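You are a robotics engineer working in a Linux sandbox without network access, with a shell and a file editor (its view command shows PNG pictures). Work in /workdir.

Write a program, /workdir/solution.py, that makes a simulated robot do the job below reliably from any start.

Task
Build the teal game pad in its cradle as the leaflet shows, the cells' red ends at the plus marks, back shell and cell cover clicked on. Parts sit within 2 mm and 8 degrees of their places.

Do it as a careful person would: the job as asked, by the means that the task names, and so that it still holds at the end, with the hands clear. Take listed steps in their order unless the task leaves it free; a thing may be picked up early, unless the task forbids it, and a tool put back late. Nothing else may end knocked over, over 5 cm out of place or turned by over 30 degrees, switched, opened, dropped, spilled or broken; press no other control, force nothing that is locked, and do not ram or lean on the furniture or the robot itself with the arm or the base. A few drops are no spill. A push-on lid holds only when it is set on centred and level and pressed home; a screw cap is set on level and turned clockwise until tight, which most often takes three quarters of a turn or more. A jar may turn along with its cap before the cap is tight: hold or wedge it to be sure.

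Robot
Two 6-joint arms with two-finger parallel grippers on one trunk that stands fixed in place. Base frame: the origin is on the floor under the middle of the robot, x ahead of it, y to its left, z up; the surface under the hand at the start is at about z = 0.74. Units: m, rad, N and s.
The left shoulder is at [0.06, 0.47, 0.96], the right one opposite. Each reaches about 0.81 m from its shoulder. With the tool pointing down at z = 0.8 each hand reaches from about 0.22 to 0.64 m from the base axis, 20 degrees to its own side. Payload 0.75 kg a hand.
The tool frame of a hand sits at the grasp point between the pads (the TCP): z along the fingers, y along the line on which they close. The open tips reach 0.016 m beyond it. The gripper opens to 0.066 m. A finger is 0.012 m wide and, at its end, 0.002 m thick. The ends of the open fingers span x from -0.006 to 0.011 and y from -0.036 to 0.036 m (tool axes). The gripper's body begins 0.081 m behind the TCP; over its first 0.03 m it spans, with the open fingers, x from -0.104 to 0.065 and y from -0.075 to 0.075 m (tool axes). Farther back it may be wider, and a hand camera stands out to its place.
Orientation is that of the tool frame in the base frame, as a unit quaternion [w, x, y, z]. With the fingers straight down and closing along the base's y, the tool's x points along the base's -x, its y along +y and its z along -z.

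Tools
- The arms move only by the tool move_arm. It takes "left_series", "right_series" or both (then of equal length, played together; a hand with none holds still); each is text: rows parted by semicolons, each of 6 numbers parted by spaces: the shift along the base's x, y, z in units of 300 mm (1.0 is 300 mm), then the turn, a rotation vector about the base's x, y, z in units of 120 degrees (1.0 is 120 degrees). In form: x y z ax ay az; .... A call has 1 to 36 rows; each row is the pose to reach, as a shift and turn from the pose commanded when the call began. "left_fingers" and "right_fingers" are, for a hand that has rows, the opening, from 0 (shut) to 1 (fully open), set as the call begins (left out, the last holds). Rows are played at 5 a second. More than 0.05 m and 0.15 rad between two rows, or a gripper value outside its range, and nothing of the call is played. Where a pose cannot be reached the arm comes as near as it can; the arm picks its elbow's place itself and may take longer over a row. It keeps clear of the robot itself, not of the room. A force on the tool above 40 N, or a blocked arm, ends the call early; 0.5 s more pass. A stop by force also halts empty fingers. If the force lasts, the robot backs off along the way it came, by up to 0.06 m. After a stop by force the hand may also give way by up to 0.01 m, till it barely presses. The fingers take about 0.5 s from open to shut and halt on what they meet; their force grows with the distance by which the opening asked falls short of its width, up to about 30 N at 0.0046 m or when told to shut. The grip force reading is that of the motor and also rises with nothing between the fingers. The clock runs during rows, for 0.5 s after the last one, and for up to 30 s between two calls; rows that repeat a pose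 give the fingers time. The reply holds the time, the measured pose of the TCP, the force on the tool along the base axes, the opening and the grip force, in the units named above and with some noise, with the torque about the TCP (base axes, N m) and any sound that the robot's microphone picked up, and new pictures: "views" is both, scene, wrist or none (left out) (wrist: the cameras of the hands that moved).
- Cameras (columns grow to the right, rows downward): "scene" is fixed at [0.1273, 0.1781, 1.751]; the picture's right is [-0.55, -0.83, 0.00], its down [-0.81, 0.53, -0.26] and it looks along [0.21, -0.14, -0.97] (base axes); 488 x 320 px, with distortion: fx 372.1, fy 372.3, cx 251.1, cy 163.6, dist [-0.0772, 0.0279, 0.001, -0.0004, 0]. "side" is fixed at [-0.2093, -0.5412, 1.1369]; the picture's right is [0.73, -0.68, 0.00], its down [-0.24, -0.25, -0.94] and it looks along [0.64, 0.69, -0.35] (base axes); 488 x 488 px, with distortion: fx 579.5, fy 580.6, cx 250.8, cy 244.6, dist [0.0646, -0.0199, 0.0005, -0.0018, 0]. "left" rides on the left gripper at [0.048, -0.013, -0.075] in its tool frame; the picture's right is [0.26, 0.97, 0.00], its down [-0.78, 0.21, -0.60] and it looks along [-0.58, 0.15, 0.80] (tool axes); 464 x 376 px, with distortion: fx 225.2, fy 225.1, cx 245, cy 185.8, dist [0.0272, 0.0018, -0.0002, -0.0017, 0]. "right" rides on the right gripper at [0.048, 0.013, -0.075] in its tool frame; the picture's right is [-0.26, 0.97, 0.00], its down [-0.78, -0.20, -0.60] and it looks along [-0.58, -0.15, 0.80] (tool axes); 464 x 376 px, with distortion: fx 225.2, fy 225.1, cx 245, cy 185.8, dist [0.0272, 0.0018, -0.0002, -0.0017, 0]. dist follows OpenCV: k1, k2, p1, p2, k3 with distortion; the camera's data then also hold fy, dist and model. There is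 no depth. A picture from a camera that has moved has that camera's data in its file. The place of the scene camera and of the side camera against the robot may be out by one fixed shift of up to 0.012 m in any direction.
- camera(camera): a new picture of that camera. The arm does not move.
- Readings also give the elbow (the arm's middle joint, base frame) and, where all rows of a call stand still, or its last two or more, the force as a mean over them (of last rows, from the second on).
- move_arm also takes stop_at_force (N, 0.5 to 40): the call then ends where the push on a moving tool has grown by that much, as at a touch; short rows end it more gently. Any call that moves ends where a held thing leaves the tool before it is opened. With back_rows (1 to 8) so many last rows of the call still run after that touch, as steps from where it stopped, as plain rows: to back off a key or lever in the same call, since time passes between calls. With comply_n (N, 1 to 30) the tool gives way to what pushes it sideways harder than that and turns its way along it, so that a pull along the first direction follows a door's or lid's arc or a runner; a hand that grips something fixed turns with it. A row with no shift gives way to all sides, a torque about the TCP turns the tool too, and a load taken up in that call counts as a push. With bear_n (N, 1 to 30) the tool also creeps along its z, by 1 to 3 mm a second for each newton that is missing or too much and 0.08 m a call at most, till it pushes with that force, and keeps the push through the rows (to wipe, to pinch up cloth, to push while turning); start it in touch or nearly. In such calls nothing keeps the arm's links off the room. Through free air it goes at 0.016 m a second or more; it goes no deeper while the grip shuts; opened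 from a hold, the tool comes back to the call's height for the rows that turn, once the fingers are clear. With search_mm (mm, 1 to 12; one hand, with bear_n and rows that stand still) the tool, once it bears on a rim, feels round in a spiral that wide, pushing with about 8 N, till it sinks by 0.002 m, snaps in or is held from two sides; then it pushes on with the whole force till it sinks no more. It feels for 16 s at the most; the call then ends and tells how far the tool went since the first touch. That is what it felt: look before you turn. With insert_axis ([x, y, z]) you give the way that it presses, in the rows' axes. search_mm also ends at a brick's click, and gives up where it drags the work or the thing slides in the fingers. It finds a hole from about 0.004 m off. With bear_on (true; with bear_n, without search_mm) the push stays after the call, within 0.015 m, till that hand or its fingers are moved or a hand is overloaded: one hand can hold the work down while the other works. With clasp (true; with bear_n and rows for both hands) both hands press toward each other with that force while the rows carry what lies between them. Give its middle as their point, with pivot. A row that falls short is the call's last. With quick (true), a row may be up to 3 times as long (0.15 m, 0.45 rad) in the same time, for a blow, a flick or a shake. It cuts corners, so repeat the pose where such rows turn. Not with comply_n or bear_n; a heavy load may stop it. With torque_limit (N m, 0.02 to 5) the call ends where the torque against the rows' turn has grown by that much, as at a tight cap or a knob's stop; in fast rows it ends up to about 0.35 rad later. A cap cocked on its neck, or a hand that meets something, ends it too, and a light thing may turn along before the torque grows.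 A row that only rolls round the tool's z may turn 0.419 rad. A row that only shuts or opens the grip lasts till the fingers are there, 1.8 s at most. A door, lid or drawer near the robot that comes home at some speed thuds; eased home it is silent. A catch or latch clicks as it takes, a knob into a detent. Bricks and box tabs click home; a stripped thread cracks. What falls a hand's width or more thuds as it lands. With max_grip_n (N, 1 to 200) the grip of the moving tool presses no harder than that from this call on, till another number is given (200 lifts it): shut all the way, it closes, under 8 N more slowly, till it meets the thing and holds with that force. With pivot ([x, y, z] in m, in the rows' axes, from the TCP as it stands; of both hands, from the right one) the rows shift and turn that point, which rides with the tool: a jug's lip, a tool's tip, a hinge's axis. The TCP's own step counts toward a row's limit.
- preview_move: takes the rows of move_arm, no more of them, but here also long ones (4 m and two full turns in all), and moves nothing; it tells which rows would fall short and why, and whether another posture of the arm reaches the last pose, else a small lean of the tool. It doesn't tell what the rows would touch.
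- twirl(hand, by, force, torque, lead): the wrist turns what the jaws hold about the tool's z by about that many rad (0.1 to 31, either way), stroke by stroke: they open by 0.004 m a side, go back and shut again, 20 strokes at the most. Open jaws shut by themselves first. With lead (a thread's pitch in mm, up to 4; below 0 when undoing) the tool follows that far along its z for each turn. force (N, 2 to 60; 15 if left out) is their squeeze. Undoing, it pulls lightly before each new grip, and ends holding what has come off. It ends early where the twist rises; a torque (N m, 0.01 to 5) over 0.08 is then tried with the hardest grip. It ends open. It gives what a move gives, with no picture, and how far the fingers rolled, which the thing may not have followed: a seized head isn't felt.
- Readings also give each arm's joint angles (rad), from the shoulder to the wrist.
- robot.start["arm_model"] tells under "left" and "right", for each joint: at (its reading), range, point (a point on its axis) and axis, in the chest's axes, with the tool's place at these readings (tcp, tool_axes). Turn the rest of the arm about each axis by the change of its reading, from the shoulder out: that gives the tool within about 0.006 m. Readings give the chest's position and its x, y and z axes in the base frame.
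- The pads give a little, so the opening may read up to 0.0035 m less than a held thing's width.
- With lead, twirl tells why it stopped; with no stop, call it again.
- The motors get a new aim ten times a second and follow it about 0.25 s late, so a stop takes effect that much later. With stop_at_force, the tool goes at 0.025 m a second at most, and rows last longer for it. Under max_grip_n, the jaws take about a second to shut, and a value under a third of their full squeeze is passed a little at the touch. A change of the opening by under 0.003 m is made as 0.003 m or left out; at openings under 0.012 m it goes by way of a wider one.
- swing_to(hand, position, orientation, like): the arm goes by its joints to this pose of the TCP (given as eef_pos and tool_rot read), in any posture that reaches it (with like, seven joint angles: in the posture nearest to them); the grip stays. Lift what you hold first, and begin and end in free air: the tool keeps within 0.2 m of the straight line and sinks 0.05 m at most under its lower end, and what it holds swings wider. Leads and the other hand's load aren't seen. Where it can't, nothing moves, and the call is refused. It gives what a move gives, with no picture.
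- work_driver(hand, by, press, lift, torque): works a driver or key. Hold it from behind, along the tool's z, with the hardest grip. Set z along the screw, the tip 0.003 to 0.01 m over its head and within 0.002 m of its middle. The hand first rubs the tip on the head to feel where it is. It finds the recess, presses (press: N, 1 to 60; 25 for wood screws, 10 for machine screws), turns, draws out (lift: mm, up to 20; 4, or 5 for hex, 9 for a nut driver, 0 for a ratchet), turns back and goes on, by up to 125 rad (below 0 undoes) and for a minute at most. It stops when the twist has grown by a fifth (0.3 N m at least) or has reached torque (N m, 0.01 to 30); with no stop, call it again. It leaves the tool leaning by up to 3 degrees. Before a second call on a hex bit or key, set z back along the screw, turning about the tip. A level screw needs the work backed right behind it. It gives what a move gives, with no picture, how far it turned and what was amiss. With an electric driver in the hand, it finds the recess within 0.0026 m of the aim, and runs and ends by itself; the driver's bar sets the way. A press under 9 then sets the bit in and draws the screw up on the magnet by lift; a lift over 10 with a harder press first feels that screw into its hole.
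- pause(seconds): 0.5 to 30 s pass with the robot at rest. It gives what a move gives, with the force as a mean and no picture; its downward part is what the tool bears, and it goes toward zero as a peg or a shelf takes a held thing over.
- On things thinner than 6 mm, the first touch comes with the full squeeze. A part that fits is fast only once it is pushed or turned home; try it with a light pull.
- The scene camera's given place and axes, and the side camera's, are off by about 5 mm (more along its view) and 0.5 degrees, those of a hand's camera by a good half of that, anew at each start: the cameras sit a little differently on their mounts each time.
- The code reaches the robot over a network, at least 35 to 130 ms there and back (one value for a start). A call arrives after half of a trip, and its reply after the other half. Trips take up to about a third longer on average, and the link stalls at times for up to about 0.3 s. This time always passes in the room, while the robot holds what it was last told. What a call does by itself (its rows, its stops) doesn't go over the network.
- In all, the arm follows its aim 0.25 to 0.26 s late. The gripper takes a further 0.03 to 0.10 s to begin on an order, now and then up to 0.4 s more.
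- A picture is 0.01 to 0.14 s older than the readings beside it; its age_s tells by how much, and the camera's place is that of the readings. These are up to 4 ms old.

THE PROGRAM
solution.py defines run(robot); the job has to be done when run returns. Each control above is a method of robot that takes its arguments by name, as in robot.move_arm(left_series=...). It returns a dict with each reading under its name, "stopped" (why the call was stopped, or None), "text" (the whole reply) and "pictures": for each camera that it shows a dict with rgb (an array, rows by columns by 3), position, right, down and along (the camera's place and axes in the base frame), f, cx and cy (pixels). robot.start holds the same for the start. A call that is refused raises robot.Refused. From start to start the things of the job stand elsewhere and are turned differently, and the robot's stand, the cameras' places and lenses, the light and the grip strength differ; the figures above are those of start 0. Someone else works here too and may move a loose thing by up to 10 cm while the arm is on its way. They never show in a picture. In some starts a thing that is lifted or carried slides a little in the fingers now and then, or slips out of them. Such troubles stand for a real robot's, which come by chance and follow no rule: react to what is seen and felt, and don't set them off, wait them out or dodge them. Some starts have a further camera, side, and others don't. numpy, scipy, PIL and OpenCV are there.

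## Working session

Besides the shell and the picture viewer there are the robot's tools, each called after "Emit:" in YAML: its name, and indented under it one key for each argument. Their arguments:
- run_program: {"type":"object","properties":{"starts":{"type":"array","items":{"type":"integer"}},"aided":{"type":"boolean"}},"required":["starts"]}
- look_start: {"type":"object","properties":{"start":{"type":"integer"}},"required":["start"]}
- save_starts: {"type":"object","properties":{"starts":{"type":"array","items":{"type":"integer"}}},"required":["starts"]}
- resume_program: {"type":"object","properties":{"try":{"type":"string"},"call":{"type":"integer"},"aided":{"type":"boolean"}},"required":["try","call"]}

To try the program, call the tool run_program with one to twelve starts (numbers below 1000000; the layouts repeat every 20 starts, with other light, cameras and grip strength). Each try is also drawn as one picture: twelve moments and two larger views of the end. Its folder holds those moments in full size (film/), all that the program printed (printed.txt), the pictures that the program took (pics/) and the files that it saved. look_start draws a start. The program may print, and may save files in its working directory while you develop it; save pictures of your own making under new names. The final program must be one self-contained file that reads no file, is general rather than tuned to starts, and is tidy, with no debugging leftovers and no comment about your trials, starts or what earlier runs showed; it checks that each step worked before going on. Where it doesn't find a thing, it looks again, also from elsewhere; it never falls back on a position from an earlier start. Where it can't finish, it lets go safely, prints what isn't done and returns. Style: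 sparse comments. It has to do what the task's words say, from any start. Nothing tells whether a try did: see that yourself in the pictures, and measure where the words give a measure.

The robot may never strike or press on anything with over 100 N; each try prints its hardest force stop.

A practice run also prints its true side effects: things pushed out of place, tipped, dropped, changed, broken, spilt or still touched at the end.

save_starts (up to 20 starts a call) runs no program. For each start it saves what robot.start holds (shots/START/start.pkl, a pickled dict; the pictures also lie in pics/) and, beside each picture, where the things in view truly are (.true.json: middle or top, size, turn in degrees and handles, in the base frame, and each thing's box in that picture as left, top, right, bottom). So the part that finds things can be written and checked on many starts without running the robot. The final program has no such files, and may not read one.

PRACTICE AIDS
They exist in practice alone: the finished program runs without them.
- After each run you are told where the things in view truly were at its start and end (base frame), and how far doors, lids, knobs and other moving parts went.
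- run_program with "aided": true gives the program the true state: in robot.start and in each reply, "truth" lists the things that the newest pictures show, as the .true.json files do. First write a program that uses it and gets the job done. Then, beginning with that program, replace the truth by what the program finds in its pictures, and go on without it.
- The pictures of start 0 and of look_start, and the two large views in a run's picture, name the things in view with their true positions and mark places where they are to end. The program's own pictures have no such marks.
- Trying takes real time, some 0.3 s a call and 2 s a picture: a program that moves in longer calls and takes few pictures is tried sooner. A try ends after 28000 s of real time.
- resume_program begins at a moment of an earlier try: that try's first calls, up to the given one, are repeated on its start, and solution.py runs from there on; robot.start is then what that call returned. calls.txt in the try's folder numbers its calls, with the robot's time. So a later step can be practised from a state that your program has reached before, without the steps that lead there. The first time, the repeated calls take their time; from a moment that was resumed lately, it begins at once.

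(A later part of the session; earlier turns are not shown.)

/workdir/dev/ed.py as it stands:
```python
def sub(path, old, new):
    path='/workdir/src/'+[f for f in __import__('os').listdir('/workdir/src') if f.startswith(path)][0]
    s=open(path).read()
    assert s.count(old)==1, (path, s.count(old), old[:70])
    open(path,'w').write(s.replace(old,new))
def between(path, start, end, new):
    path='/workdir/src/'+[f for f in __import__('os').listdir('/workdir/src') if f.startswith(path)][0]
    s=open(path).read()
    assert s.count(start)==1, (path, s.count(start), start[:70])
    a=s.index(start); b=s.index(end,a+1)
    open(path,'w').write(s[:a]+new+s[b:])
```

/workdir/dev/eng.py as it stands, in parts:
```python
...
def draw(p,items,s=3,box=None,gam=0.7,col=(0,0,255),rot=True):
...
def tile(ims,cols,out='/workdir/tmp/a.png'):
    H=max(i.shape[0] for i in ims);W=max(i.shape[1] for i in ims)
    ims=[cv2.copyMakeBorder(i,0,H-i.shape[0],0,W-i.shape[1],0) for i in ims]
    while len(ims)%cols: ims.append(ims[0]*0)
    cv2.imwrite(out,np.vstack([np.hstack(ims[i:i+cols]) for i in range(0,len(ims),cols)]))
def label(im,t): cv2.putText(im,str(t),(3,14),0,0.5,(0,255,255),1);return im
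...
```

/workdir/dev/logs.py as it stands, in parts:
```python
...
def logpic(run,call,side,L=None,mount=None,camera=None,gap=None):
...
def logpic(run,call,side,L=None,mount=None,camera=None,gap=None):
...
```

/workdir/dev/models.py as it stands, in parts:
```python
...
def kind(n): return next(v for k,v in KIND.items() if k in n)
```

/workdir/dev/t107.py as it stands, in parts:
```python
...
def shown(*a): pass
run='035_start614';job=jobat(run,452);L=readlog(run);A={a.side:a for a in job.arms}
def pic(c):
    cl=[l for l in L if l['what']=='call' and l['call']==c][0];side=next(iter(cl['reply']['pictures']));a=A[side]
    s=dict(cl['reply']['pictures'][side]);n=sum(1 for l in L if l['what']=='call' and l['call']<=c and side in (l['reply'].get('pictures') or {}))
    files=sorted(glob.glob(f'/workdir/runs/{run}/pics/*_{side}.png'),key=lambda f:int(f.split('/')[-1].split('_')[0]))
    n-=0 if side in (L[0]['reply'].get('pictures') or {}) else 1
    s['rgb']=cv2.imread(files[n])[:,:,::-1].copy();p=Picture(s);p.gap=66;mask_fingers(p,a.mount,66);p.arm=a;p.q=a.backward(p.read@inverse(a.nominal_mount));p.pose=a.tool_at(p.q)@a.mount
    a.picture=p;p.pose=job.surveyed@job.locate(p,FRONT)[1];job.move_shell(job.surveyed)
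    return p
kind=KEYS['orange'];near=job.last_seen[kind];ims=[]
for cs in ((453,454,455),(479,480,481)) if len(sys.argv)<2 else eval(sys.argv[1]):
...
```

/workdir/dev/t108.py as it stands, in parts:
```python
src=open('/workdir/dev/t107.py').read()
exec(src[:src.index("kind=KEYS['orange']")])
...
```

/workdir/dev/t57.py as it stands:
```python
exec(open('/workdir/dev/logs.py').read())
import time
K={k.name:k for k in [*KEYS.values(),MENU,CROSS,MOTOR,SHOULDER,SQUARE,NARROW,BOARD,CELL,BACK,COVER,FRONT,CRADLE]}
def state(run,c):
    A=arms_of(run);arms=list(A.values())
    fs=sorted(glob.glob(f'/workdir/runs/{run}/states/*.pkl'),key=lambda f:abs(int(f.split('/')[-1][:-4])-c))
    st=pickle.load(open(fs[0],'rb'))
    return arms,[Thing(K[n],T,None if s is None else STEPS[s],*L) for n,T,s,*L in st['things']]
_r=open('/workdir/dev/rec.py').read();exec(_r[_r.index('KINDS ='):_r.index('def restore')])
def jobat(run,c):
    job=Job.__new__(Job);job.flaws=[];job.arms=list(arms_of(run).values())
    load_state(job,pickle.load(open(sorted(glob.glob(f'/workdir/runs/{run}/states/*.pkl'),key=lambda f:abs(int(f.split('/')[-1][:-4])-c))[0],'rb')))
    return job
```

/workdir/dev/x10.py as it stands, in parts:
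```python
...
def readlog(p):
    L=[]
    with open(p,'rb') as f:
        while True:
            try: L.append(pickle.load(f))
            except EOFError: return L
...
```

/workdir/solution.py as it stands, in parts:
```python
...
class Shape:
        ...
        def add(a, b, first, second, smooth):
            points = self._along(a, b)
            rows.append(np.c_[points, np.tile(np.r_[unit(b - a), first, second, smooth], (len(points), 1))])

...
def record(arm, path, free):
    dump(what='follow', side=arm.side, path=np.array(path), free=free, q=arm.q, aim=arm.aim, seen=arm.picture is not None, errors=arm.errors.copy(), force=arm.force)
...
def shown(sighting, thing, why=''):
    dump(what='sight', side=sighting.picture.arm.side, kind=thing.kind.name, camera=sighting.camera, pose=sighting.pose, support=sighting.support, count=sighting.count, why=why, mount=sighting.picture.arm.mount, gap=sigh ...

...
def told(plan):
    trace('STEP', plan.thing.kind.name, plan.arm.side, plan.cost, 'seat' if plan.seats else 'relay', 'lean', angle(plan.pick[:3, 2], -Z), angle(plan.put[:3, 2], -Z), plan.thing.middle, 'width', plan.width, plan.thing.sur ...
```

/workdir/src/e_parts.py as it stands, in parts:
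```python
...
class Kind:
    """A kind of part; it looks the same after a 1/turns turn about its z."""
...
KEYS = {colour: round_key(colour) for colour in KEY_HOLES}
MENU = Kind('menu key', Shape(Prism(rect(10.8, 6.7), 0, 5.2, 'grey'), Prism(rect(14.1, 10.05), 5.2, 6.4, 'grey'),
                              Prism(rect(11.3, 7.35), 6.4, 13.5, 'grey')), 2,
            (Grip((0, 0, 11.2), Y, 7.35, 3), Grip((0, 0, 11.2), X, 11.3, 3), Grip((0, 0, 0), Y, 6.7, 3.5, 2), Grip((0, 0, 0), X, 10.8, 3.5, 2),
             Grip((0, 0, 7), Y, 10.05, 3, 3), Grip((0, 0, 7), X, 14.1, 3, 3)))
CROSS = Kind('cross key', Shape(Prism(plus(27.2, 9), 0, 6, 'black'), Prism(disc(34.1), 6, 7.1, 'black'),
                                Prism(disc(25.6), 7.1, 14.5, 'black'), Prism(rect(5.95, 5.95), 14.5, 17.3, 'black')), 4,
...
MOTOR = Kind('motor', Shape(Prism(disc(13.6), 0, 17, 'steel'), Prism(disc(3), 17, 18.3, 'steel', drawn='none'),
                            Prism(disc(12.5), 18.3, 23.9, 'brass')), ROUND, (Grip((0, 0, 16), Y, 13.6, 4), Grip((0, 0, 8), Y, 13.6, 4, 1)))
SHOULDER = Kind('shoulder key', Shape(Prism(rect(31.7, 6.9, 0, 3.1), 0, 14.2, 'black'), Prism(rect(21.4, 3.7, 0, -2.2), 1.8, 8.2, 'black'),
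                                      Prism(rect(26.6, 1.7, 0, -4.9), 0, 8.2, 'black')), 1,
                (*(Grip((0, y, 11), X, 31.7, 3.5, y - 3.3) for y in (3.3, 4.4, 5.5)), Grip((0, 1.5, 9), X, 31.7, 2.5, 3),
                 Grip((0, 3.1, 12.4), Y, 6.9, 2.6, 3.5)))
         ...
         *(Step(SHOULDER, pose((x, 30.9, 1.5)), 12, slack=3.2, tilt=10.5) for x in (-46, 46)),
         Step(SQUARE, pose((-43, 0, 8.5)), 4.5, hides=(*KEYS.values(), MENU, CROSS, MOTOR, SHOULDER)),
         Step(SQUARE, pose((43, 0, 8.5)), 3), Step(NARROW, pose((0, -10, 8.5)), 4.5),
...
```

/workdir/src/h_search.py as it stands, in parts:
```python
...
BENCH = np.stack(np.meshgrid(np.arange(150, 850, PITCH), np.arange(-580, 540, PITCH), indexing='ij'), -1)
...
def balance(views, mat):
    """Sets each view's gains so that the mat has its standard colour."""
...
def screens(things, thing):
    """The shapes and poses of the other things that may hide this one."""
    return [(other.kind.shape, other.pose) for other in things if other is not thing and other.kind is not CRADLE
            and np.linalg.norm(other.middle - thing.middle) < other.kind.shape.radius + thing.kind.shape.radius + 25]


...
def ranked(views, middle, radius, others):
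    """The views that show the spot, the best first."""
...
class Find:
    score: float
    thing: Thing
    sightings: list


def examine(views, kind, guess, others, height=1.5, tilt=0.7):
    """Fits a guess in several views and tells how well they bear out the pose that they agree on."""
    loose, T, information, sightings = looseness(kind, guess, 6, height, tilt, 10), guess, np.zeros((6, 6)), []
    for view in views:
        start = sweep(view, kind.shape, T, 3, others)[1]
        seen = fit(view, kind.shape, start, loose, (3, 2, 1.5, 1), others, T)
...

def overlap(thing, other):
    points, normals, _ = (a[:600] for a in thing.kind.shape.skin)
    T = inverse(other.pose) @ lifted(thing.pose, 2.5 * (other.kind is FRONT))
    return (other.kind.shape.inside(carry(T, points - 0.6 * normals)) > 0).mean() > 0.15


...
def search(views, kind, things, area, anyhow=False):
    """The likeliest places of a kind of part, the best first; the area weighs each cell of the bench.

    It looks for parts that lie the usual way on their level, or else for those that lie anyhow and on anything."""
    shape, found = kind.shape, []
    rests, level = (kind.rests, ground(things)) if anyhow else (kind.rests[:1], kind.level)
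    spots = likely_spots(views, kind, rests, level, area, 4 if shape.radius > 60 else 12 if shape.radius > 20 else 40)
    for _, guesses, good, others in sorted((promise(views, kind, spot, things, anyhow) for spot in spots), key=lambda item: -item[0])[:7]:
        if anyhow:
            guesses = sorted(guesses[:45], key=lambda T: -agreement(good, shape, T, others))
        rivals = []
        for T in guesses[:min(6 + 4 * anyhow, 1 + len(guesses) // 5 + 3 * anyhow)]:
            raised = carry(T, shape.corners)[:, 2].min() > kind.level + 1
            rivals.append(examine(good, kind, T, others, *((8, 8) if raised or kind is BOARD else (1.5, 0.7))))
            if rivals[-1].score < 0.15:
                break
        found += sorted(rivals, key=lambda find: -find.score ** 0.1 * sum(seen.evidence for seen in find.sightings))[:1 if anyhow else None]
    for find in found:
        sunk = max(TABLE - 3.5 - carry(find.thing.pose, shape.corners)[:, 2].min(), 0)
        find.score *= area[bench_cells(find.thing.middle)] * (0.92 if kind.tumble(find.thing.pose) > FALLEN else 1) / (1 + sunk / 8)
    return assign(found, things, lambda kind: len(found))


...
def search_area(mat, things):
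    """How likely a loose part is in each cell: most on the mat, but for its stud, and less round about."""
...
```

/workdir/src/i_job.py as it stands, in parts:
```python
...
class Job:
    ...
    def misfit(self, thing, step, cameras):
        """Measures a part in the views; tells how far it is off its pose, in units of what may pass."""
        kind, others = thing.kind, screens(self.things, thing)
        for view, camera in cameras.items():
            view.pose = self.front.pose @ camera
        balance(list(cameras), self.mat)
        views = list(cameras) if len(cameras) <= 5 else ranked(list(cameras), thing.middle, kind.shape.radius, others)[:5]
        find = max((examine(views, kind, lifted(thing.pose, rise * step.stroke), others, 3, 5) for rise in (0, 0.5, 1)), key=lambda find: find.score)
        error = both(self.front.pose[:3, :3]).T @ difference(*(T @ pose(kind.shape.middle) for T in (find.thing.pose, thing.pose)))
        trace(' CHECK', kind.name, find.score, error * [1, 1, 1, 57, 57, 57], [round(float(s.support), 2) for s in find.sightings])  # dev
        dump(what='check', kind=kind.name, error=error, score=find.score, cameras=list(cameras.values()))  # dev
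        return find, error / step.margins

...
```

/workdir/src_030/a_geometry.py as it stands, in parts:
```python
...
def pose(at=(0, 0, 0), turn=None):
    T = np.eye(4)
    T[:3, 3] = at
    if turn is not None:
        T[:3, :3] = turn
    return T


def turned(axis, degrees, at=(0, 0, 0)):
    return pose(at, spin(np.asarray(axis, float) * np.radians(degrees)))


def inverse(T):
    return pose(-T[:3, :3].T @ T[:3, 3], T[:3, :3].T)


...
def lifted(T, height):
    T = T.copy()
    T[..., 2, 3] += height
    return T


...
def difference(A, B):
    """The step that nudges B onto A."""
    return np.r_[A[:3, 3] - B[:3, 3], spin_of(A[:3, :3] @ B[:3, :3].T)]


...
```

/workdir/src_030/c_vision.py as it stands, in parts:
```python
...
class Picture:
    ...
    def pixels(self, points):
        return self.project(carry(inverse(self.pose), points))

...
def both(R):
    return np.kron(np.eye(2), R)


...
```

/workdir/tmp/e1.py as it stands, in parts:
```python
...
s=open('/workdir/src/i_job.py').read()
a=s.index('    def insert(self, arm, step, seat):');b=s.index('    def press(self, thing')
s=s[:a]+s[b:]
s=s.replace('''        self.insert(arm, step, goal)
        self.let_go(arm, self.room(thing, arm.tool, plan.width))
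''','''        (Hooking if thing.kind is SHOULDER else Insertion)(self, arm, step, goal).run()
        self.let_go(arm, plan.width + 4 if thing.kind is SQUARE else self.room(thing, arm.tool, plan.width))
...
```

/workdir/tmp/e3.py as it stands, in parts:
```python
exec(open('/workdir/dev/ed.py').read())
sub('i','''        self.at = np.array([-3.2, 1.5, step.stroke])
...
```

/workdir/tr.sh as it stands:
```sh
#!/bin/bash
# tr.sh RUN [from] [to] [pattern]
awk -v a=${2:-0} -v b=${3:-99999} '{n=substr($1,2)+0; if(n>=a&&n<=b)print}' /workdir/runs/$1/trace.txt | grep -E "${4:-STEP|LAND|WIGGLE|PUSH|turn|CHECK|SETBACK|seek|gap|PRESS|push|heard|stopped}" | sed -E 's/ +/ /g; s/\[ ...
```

Emit:
resume_program:
  try: "030_start614"
  call: 437

```text
start 614: the program ran to its end; ended at 2681 s after 415 calls; force stops 0; side effects: none; picture: runs/036_start614/film.png
truly, at the start (base frame, m): orange round key middle [0.492, -0.125, 0.747], turned -23.0 degrees; purple round key middle [0.339, -0.126, 0.747], turned 25.0 degrees; white round key middle [0.424, -0.211, 0.747], turned -45.0 degrees; pink round key middle [0.408, -0.295, 0.747], turned -7.0 degrees; cross key middle [0.604, -0.277, 0.749], turned -133.0 degrees; menu key middle [0.347, 0.085, 0.747], turned 119.0 degrees; menu key middle [0.536, -0.121, 0.747], turned -68.0 degrees; shoulder key middle [0.606, -0.121, 0.747], turned -6.0 degrees; rumble motor middle [0.406, 0.015, 0.752], turned 179.0 degrees; shoulder key middle [0.465, -0.215, 0.747], turned 58.0 degrees; rumble motor middle [0.664, -0.126, 0.752], turned 65.0 degrees; square contact pad middle [0.559, 0.323, 0.756], turned -94.0 degrees; square contact pad middle [0.554, 0.257, 0.756], turned -94.0 degrees; narrow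 contact pad middle [0.551, 0.205, 0.756], turned -4.0 degrees; circuit board middle [0.645, 0.252, 0.758], turned 47.0 degrees; pad cell middle [0.423, 0.086, 0.747], turned 40.0 degrees
truly, at the end (base frame, m): orange round key middle [0.538, 0.087, 0.755], turned 101.0 degrees; purple round key middle [0.525, 0.073, 0.756], turned 82.0 degrees; white round key middle [0.51, 0.087, 0.756], turned 97.0 degrees; pink round key middle [0.525, 0.102, 0.756], turned 67.0 degrees; cross key middle [0.524, 0.001, 0.758], turned 1.0 degrees; menu key middle [0.514, 0.056, 0.757], turned -91.0 degrees; menu key middle [0.514, 0.032, 0.757], turned -90.0 degrees; shoulder key middle [0.556, -0.002, 0.764], turned -90.0 degrees; rumble motor middle [0.525, 0.119, 0.767], turned 104.0 degrees; shoulder key middle [0.556, 0.09, 0.764], turned -90.0 degrees; rumble motor middle [0.524, -0.03, 0.768], turned 92.0 degrees; square contact pad middle [0.524, 0.001, 0.766], turned -89.0 degrees; square contact pad middle [0.524, 0.087, 0.766], turned -90.0 degrees; narrow contact pad middle [0.514, 0.044, 0.766], turned -90.0 degrees; circuit board middle [0.524, 0.044, 0.774], turned -90.0 degrees; pad cell middle [0.53, 0.044, 0.779], turned -91.0 degrees
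square pad: the orange key is not in its seat
orange key: the orange key cannot be reached
orange key: the orange key cannot be reached
orange key: the grip on the orange key failed
square pad: the purple key is not in its seat
The game pad is built.
real 1653 cpu 212 sim 2679.1 MB 692
```

```bash
cd /workdir; W=170 ./tr.sh 036_start614 452 999 'STEP|CHECK (orange|purple)|SETBACK|seek|REVIEW|gap|heard|stopped|PRESS'
```

```text
[452] CHECK orange key 0.39 [-1.48 1.97 3.12 -1.27 -4.22 0.03] [0.32, 0.49, 0.35, 0.45, 0.42]
[452] SETBACK the orange key is not in its seat
[455] seek orange key 60 0.60@[547. 83. 760.] up-0.22
[455] STEP orange key left inf seat lean 102.94 0.0 [546.71 83.42 759.92] width 10.9 True at [0. 0. 9.]
[455] SETBACK the orange key cannot be reached
[458] seek orange key 60 0.60@[547. 83. 760.] up-0.19
[458] STEP orange key left inf seat lean 101.02 0.0 [546.74 83.47 760.22] width 10.9 True at [0. 0. 9.]
[458] SETBACK the orange key cannot be reached
[461] seek orange key 60 0.59@[547. 83. 760.] up-0.21
[461] STEP orange key left 62.19 relay lean 16.49 24.66 [546.69 83.37 759.69] width 15.1 True at [2.98 0. 8.31]
[478] gap 13.1 15.1 33.1 miss [-0.08 2.03 5.7 0.19 0.07 -0.03]
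[481] SETBACK the grip on the orange key failed
[484] seek orange key 60 0.34@[548. 83. 757.] up0.21
[490] seek orange key 170 0.55@[545. 82. 757.] up-1.00
[490] STEP orange key left 37.96 relay lean 36.04 52.66 [545.25 81.7 756.6] width 11.1 True at [0.94 0. 1.79]
[496] gap 10.2 11.1 33.2 miss [-0.9 0.59 0.26 -0.1 -0.01 0.05]
[507] seek orange key 60 0.43@[370. 113. 747.] up-0.27
[507] STEP orange key left 26.03 relay lean 33.76 52.0 [369.68 112.93 746.71] width 15.1 True at [-2. 0. 7.35]
[512] gap 13.4 15.1 33.2 miss [-0.48 -0.44 -0.14 -0.16 -0.16 0.2]
[522] seek orange key 60 0.68@[364. 116. 747.] up1.00
[522] STEP orange key left 5.69 seat lean 17.92 18.0 [363.97 115.67 747.42] width 10.9 True at [-0.09 0. 11.71]
[527] gap 10.6 10.9 33.2 miss [0.25 -0. -0.2 -0.06 -0.06 0.25]
[541] CHECK orange key 0.7 [0.87 1.04 -1.44 0.03 -0.39 0.] [0.83, 0.68, 0.73]
[543] CHECK orange key 0.71 [0.59 0.31 -0.78 -3.8 -0.79 0.] [0.76, 0.71, 0.69, 0.68, 0.74]
[543] REVIEW
[553] CHECK purple key 0.18 [-0.16 -0.66 -6.84 4.18 -0.39 -0.03] [0.21, 0.4, 0.47, 0.83, 0.71]
[556] CHECK purple key 0.19 [-0.16 -0.74 -6.6 0.85 -4.3 -0.16] [0.49, 0.55, 0.77]
[558] CHECK purple key 0.24 [-0.29 -0.4 -5.65 -4.36 -9.56 -0.29] [0.46, 0.33, 0.21, 0.4, 0.81]
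[558] SETBACK the purple key is not in its seat
[561] seek purple key 60 0.58@[532. 57. 762.] up0.25
[561] STEP purple key left 20.55 relay lean 26.87 44.0 [531.59 57.26 761.57] width 10.9 True at [0.24 0. 11.82]
[571] gap 13.4 10.9 33.0 miss [-0.13 0.71 -0.62 -0.81 0.18 1.11]
[581] seek purple key 60 0.64@[362. 118. 748.] up1.00
[581] STEP purple key left 5.4 seat lean 11.97 12.0 [362.33 118.28 747.54] width 10.9 True at [0.25 0. 10.83]
[586] gap 9.3 10.9 33.3 miss [0.39 -0.01 0.26 0.15 0.13 0.03]
[597] CHECK purple key 0.64 [0.19 0.46 0.2 1.62 0.2 -0.01] [0.67, 0.69, 0.68]
[597] REVIEW
[607] CHECK orange key 0.68 [0.66 0.39 -0.81 -0.31 -1.06 0.01] [0.85, 0.63, 0.79, 0.78, 0.68]
[607] CHECK purple key 0.69 [0.27 0.49 -0.08 0.48 -0.18 -0.] [0.63, 0.72, 0.72, 0.77, 0.76]
[607] STEP square pad left 10.16 seat lean 12.47 12.33 [562.39 250.86 755.45] width 42 True at [0.05 0. 1.97]
[612] gap 41.9 42 9.0 miss [1.27 -0.74 -0.41 0.32 0. -0.18]
[624] STEP square pad left 35.45 seat lean 30.02 30.02 [566.67 316.72 756.87] width 42 True at [-0.12 0. 1.99]
[629] gap 41.6 42 9.5 miss [-0.36 -0.08 -0.19 -0.01 -0.18 -0.12]
[642] STEP narrow pad left 3.59 seat lean 24.59 23.98 [558.16 199.65 756.72] width 15.1 True at [-1.22 0. -0.54]
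[647] gap 14.7 15.1 8.9 miss [-0.83 -1.59 1. 0.32 -0.05 0.12]
[660] REVIEW
[670] STEP board left 8.1 relay lean 15.14 12.0 [653.31 244.42 758.79] width 56.2 True at [0. 8.17 5.09]
[676] gap 54.7 56.2 32.9 miss [0.05 -0.49 -0.33 -0.15 -0.01 0.25]
[684] STEP board left 3.66 seat lean 24.0 24.05 [450.25 269.05 746.42] width 56.2 True at [0. -2.11 6.44]
[697] gap 54.7 56.2 32.8 miss [-0.69 1.1 1.04 -0.27 0.08 -0.02]
[711] STEP cell left 3.83 seat lean 11.96 19.29 [428.24 81.57 746.18] width 14.15 True at [2.05 0. 0.44]
[716] gap 12.8 14.15 33.0 miss [0.17 0.19 -0.57 0.03 -0.03 -0.08]
[732] PRESS cell left 18.8 2.0
[735] {'heard': 'snap'}
[737] STEP cell left 12.68 seat lean 0.2 30.11 [356.7 -13.1 745.97] width 14.15 True at [1.2 0. 0.]
[742] gap 12.8 14.15 33.2 miss [-0.44 -0.52 -0.7 0.15 -0.22 -0.09]
[759] PRESS cell left 15.57 1.68
[762] {'heard': 'snap'}
[764] REVIEW
[774] STEP back shell left 27.33 relay lean 36.74 36.0 [643.68 21.72 754.37] width 59.2 True at [58.4 6.82 20.38]
[783] gap 58.2 59.2 18.7 miss [2.84 0.43 0.93 -0.24 0.5 0.02]
[790] STEP back shell right 9.82 seat lean 30.0 29.98 [436.43 -149.61 753.5] width 59.2 True at [58.4 1. 20.27]
[800] gap 58.2 59.2 19.2 miss [0.02 0.97 0.33 -0.22 -0.3 0.03]
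[817] PRESS back shell left 24.0 1.99
[822] {'heard': 'snap'}
[824] STEP cover left 5.26 seat lean 23.52 24.24 [421.59 158.1 744.07] width 49 True at [-0.85 0. 5.08]
[829] gap 48.0 49 17.3 miss [1.26 0.74 -0.16 -0.37 0.07 -0.07]
[845] PRESS cover left 20.0 1.68
[848] {'heard': 'snap'}
```

```bash
cd /workdir && cat > dev/t109.py <<'E'
exec(open('/workdir/dev/t57.py').read())
import re
def trace(*a): pass
def flipped(T,kind): return T@turned(X,180,kind.shape.middle)@pose(-kind.shape.middle)
def views_of(run,L,A,cs):
    out=[]
    for c in cs:
        S=[l for l in L if l['what']=='sight' and l['call']==c and l['kind']=='front shell']
        if not S: continue
        l=S[-1];p=logpic(run,c,l['side'],L,l['mount'],l['camera']);p.arm=A[l['side']];p.local=inverse(l['pose'])@l['camera'];out.append(p)
    return out
runs=sys.argv[1:]
for run in runs:
    L=readlog(run);tr=open(f'/workdir/runs/{run}/trace.txt').read()
    revs=[int(m[1]) for m in re.finditer(r'\[(\d+)\] REVIEW',tr)]
    c0=597 if run.startswith('036') else revs[0]
    job=jobat(run,c0);A={a.side:a for a in job.arms};V=views_of(run,L,A,range(c0+1,c0+12))[:8]
    for v in V: v.pose=job.front.pose@v.local
    balance(V,job.mat);row=[]
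    for th in job.things:
        if th.step and th.kind in (*KEYS.values(),MENU):
            others=screens(job.things,th);vs=ranked(V,th.middle,th.kind.shape.radius,others)[:5]
            T=job.front.pose@th.local
            f=[examine(vs,th.kind,U,others,3,5) for U in (T,lifted(flipped(T,th.kind),-1.4 if th.kind is not MENU else -1.9))]
            e=[sum(s.evidence for s in x.sightings) for x in f]
            row.append(f'{th.kind.name[:4]} {e[1]/e[0]:.2f}/{f[1].score/f[0].score:.2f}')
    print(run,*row,sep='  ',flush=True)
E
(python dev/t109.py 036_start614 030_start76 030_start77 030_start78 030_start79 030_start80 > tmp/o1.txt 2>&1 &  python dev/t109.py 029_start68 029_start69 029_start71 029_start72 029_start75 029_start94 > tmp/o2.txt 2>&1; wait); cat tmp/o1.txt tmp/o2.txt
```

```text
036_start614  whit 0.98/0.98  menu 1.00/0.84  menu 1.13/0.84  pink 1.10/0.98  oran 1.56/1.06  purp 1.09/0.94
030_start76  oran 0.93/0.92  whit 1.05/0.96  pink 1.05/0.99  menu 0.91/0.81  menu 0.86/0.72  purp 1.13/0.95
030_start77  oran 0.84/0.89  whit 1.18/0.99  menu 0.94/0.82  menu 0.90/0.75  purp 1.10/0.91  pink 1.02/1.02
030_start78  pink 1.06/0.97  oran 0.99/0.92  whit 1.08/0.93  menu 0.88/0.78  purp 1.07/0.89  menu 0.97/0.77
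030_start79  whit 1.05/1.00  pink 0.90/1.00  menu 0.85/0.78  purp 1.01/0.92  menu 0.93/0.76  oran 0.93/0.96
030_start80  whit 1.17/0.94  pink 1.07/0.95  menu 0.97/0.88  menu 0.99/0.89  purp 1.16/0.89  oran 0.96/0.90
029_start68  whit 1.07/0.99  pink 1.00/0.98  menu 1.07/0.80  menu 0.82/0.76  oran 1.00/0.94  purp 1.05/0.92
029_start69  oran 0.84/0.93  pink 1.07/0.99  whit 1.15/0.98  menu 0.92/0.91  menu 0.92/0.84  purp 1.08/0.87
029_start71  whit 1.10/0.95  oran 0.97/0.90  purp 1.02/0.91  menu 0.95/0.77  pink 1.08/0.97  menu 0.78/0.82
029_start72  oran 1.05/0.91  pink 1.03/0.95  whit 1.04/0.91  menu 0.82/0.72  purp 1.02/0.88  menu 0.83/0.71
029_start75  oran 0.99/0.91  whit 1.11/0.93  menu 0.94/0.81  menu 0.84/0.83  purp 1.17/0.88  pink 1.06/0.96
029_start94  oran 0.82/0.89  whit 1.06/1.00  menu 0.84/0.83  purp 1.05/0.91  menu 1.02/0.84  pink 1.10/0.98
```

```bash
cd /workdir && python - <<'E'
exec(open('dev/ed.py').read())
sub('h',"""    sightings: list


""","""    sightings: list

    @property
    def evidence(self):
        return sum(seen.evidence for seen in self.sightings)


""")
sub('h',"""def overlap(thing, other):""","""def end_for_end(thing):
    middle = thing.kind.shape.middle
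    return thing.pose @ turned(X, 180, middle) @ pose(-middle)


def overlap(thing, other):""")
sub('h',"-find.score ** 0.1 * sum(seen.evidence for seen in find.sightings))","-find.score ** 0.1 * find.evidence)")
sub('e',"""CROSS = Kind(""","""SMALL_KEYS = (*KEYS.values(), MENU)
CROSS = Kind(""")
sub('e',"hides=(*KEYS.values(), MENU, CROSS, MOTOR, SHOULDER)","hides=(*SMALL_KEYS, CROSS, MOTOR, SHOULDER)")
sub('i',"""        error = both(self.front.pose[:3, :3]).T @ difference(*(T @ pose(kind.shape.middle)""","""        if kind in SMALL_KEYS:
            upside_down = examine(views, kind, lifted(end_for_end(thing), -1.5), others, 3, 5)
            if upside_down.score * upside_down.evidence > 1.33 * find.score * find.evidence:
                find = upside_down
        error = both(self.front.pose[:3, :3]).T @ difference(*(T @ pose(kind.shape.middle)""")
E
cat > dev/t110.py <<'E'
src=open('/workdir/dev/t107.py').read().replace("035_start614","036_start614")
exec(src[:src.index("kind=KEYS['orange']")])
job.things=[t for t in job.things if t.kind not in (KEYS['purple'],KEYS['orange'])]
ims=[]
for name,end,at in (('orange',455,(547,83)),('orange',484,(547,83)),('orange',507,(370,113)),('orange',522,(364,116)),('purple',561,(532,57)),('purple',581,(362,118))):
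    cs=[c for c in range(end-4,end+1) if [l for l in L if l['what']=='call' and l['call']==c][0]['reply'].get('pictures')][-3:]
    views=[pic(c) for c in cs];balance(views,job.mat)
    kind=KEYS[name];area=search_area(job.mat,[t for t in job.things if t.local is None]);area*=np.linalg.norm(BENCH-at,axis=2)<30
    f=search(views,kind,job.things,area,True)[0];others=screens(job.things,f.thing)
    out=[]
    for U in (f.thing.pose,end_for_end(f.thing)):
        g=examine(views,kind,U,others,3,8);out.append(f'{g.score:.2f} ev {g.evidence:.0f} {g.thing.middle.round(1)} up {g.thing.pose[2,2]:.2f}')
    print(name,end,round(f.score,2),round(f.evidence),*out,sep=' | ')
    for v in views:
        p=v.pixels(f.thing.middle);ims.append(label(draw(v,[(kind.shape,inverse(v.pose)@f.thing.pose)],5,np.r_[p-(21,21),p+(21,21)],.7),str(end)))
tile(ims,6)
E
python dev/t110.py
```

```text
orange | 455 | 0.6 | 46 | 0.65 ev 49 [546.7  83.5 759.6] up -0.21 | 0.56 ev 39 [546.7  83.4 759.2] up 0.20
orange | 484 | 0.35 | 32 | 0.42 ev 28 [547.5  81.5 755. ] up 0.40 | 0.37 ev 25 [547.9  81.6 755.3] up -0.38
orange | 507 | 0.49 | 37 | 0.61 ev 47 [369.7 112.6 747.5] up -0.02 | 0.50 ev 37 [369.7 112.8 749.2] up 0.23
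orange | 522 | 0.63 | 43 | 0.69 ev 43 [364.  115.4 747.9] up -1.00 | 0.68 ev 43 [364.  115.3 748. ] up 1.00
purple | 561 | 0.58 | 53 | 0.63 ev 52 [531.6  57.2 761.5] up 0.25 | 0.53 ev 43 [531.6  57.  761.9] up -0.27
purple | 581 | 0.62 | 41 | 0.62 ev 41 [363.1 118.5 748.6] up 1.00 | 0.62 ev 39 [363.1 118.5 748.5] up -1.00
```

View /workdir/tmp/a.png

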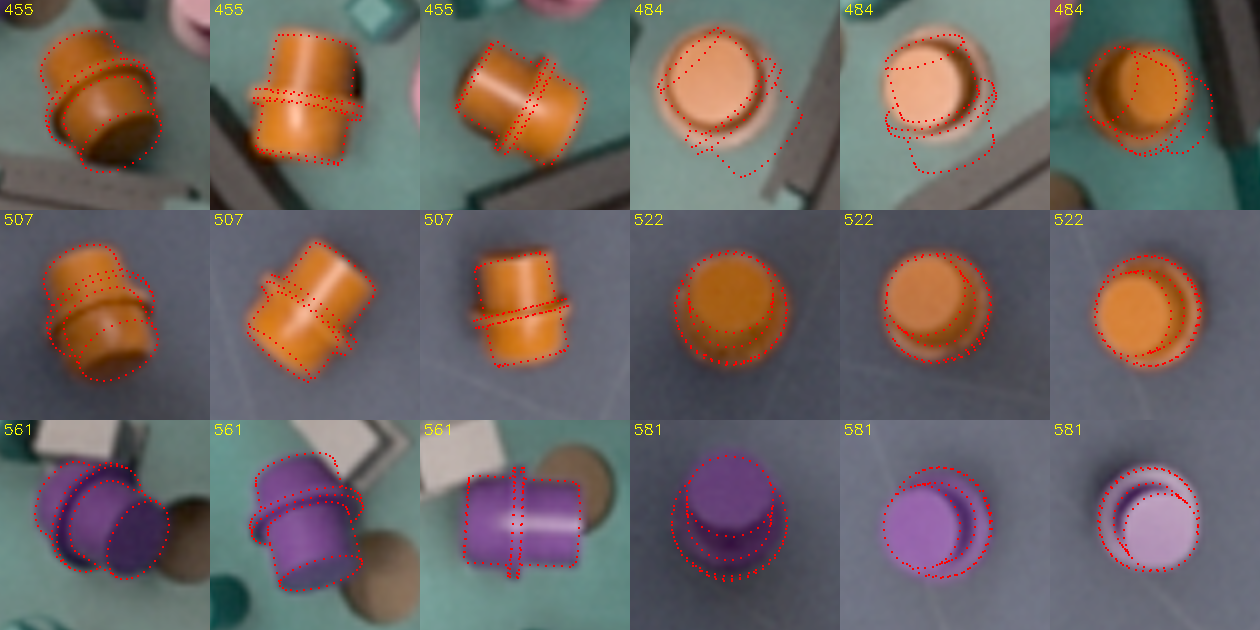

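```bash
cd /workdir && python - <<'E'
exec(open('dev/ed.py').read())
sub('h',"""        found += sorted(rivals, key=lambda find: -find.score ** 0.1 * find.evidence)[:1 if anyhow else None]
""","""        if anyhow and rivals:
            best = max(rivals, key=lambda find: find.score ** 0.1 * find.evidence)
            twins = (best.thing.pose, end_for_end(best.thing)) if kind in SMALL_KEYS else ()
            rivals = [best, *(examine(good, kind, T, others, 3, 8) for T in twins)]
        found += rivals
""")
E
cat > final.sh <<'E'
#!/bin/bash
cd /workdir; cat src/*.py | grep -v '# dev$' > solution.py; python -c "import ast;ast.parse(open('solution.py').read())"
python -m pyflakes solution.py 2>/dev/null; grep -n "trace\|dump\|shown(\|told(\|record(\|open(\|__import__" solution.py; wc solution.py; awk 'length>150' solution.py | wc -l
E
chmod +x final.sh; ./final.sh; python dev/t110.py; sed -n 1,30p solution.py; python - <<'E'
import ast,builtins,re
s=open('/workdir/solution.py').read();t=ast.parse(s)
defs=set()
for n in ast.walk(t):
    if isinstance(n,(ast.FunctionDef,ast.ClassDef)): defs.add(n.name)
    elif isinstance(n,ast.Name) and isinstance(n.ctx,ast.Store): defs.add(n.id)
    elif isinstance(n,ast.arg): defs.add(n.arg)
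    elif isinstance(n,ast.alias): defs.add((n.asname or n.name).split('.')[0])
    elif isinstance(n,ast.ExceptHandler) and n.name: defs.add(n.name)
used={n.id for n in ast.walk(t) if isinstance(n,ast.Name) and isinstance(n.ctx,ast.Load)}|{n.attr for n in ast.walk(t) if isinstance(n,ast.Attribute)}
print('undefined',{n.id for n in ast.walk(t) if isinstance(n,ast.Name) and isinstance(n.ctx,ast.Load)}-defs-set(dir(builtins)))
print('unused',defs-used)
for f in ast.walk(t):
    if isinstance(f,ast.FunctionDef):
        st={n.id for n in ast.walk(f) if isinstance(n,ast.Name) and isinstance(n.ctx,ast.Store)}|{a.arg for a in f.args.args}
        ld={n.id for n in ast.walk(f) if isinstance(n,ast.Name) and isinstance(n.ctx,ast.Load)}
        if st-ld-{'_','self'}: print(f.name,st-ld)
at={n.attr for n in ast.walk(t) if isinstance(n,ast.Attribute) and isinstance(n.ctx,ast.Store)}-{n.attr for n in ast.walk(t) if isinstance(n,ast.Attribute) and isinstance(n.ctx,ast.Load)}
print('attrs never read',at)
E
```

```text
130:        self._trace()
154:    def _trace(self):
  2184  13861 110853 solution.py
1
orange | 455 | 0.6 | 46 | 0.65 ev 49 [546.7  83.5 759.6] up -0.21 | 0.56 ev 39 [546.7  83.4 759.2] up 0.20
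orange | 484 | 0.39 | 28 | 0.42 ev 26 [547.3  81.5 754.9] up 0.43 | 0.42 ev 29 [548.5  81.3 754.2] up -0.43
orange | 507 | 0.58 | 45 | 0.60 ev 46 [369.6 112.7 746.7] up -0.01 | 0.54 ev 43 [369.7 112.7 746.5] up 0.02
orange | 522 | 0.68 | 43 | 0.68 ev 44 [364.  115.4 748.1] up 1.00 | 0.69 ev 43 [364.  115.4 748. ] up -1.00
purple | 561 | 0.58 | 53 | 0.63 ev 52 [531.6  57.2 761.5] up 0.25 | 0.53 ev 43 [531.6  57.  761.9] up -0.27
purple | 581 | 0.62 | 41 | 0.62 ev 41 [363.1 118.5 748.6] up 1.00 | 0.62 ev 39 [363.1 118.5 748.5] up -1.00
"""Builds the teal game pad in its cradle. Lengths are in mm, poses are 4x4 matrices."""
import contextlib
import itertools
from dataclasses import dataclass
from functools import cached_property

import cv2
import numpy as np
from scipy.optimize import lsq_linear
from scipy.spatial import ConvexHull, cKDTree
from scipy.spatial.transform import Rotation

X, Y, Z = np.eye(3)
TABLE = 740.0


# ---------------------------------------------------------------- geometry

def unit(v):
    v = np.asarray(v, float)
    return v / np.maximum(np.linalg.norm(v, axis=-1, keepdims=True), 1e-12)


def spin(vector):
    return cv2.Rodrigues(np.asarray(vector, float))[0]


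def spin_of(matrix):
    return Rotation.from_matrix(matrix[:3, :3]).as_rotvec()

undefined set()
unused {'on_plane', '_', '__post_init__'}
attrs never read {'all_points'}
```

```bash
cd /workdir && cat final.sh && ls src && wc -l src/*.py solution.py && grep -n "on_plane" -r src dev | head -20 && grep -n "all_points" -r src dev | head && awk 'length>150 {print FILENAME": "FNR": "length}' src/*.py
```

```text
#!/bin/bash
cd /workdir; cat src/*.py | grep -v '# dev$' > solution.py; python -c "import ast;ast.parse(open('solution.py').read())"
python -m pyflakes solution.py 2>/dev/null; grep -n "trace\|dump\|shown(\|told(\|record(\|open(\|__import__" solution.py; wc solution.py; awk 'length>150' solution.py | wc -l
a_geometry.py
b_arm.py
c_vision.py
d_fingers.py
e_parts.py
f_calibration.py
g_planning.py
h_search.py
i_job.py
   227 src/a_geometry.py
   259 src/b_arm.py
   217 src/c_vision.py
    87 src/d_fingers.py
   205 src/e_parts.py
    46 src/f_calibration.py
   190 src/g_planning.py
   315 src/h_search.py
   673 src/i_job.py
  2184 solution.py
  4403 total
src/c_vision.py:57:    def on_plane(self, pixels, height):
src/a_geometry.py:180:        self.all_points = points
dev/eng.py:65:                q=dict(par);q[f]+=e;_memo['play']=iter(cnt);s2=mk(q);d=(s2.all_points-sh.all_points)[sh.kept]/e;break
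src/b_arm.py: 203: 196
src/h_search.py: 314: 204
src/i_job.py: 52: 178
src/i_job.py: 208: 171
src/i_job.py: 470: 160
src/i_job.py: 673: 178
```

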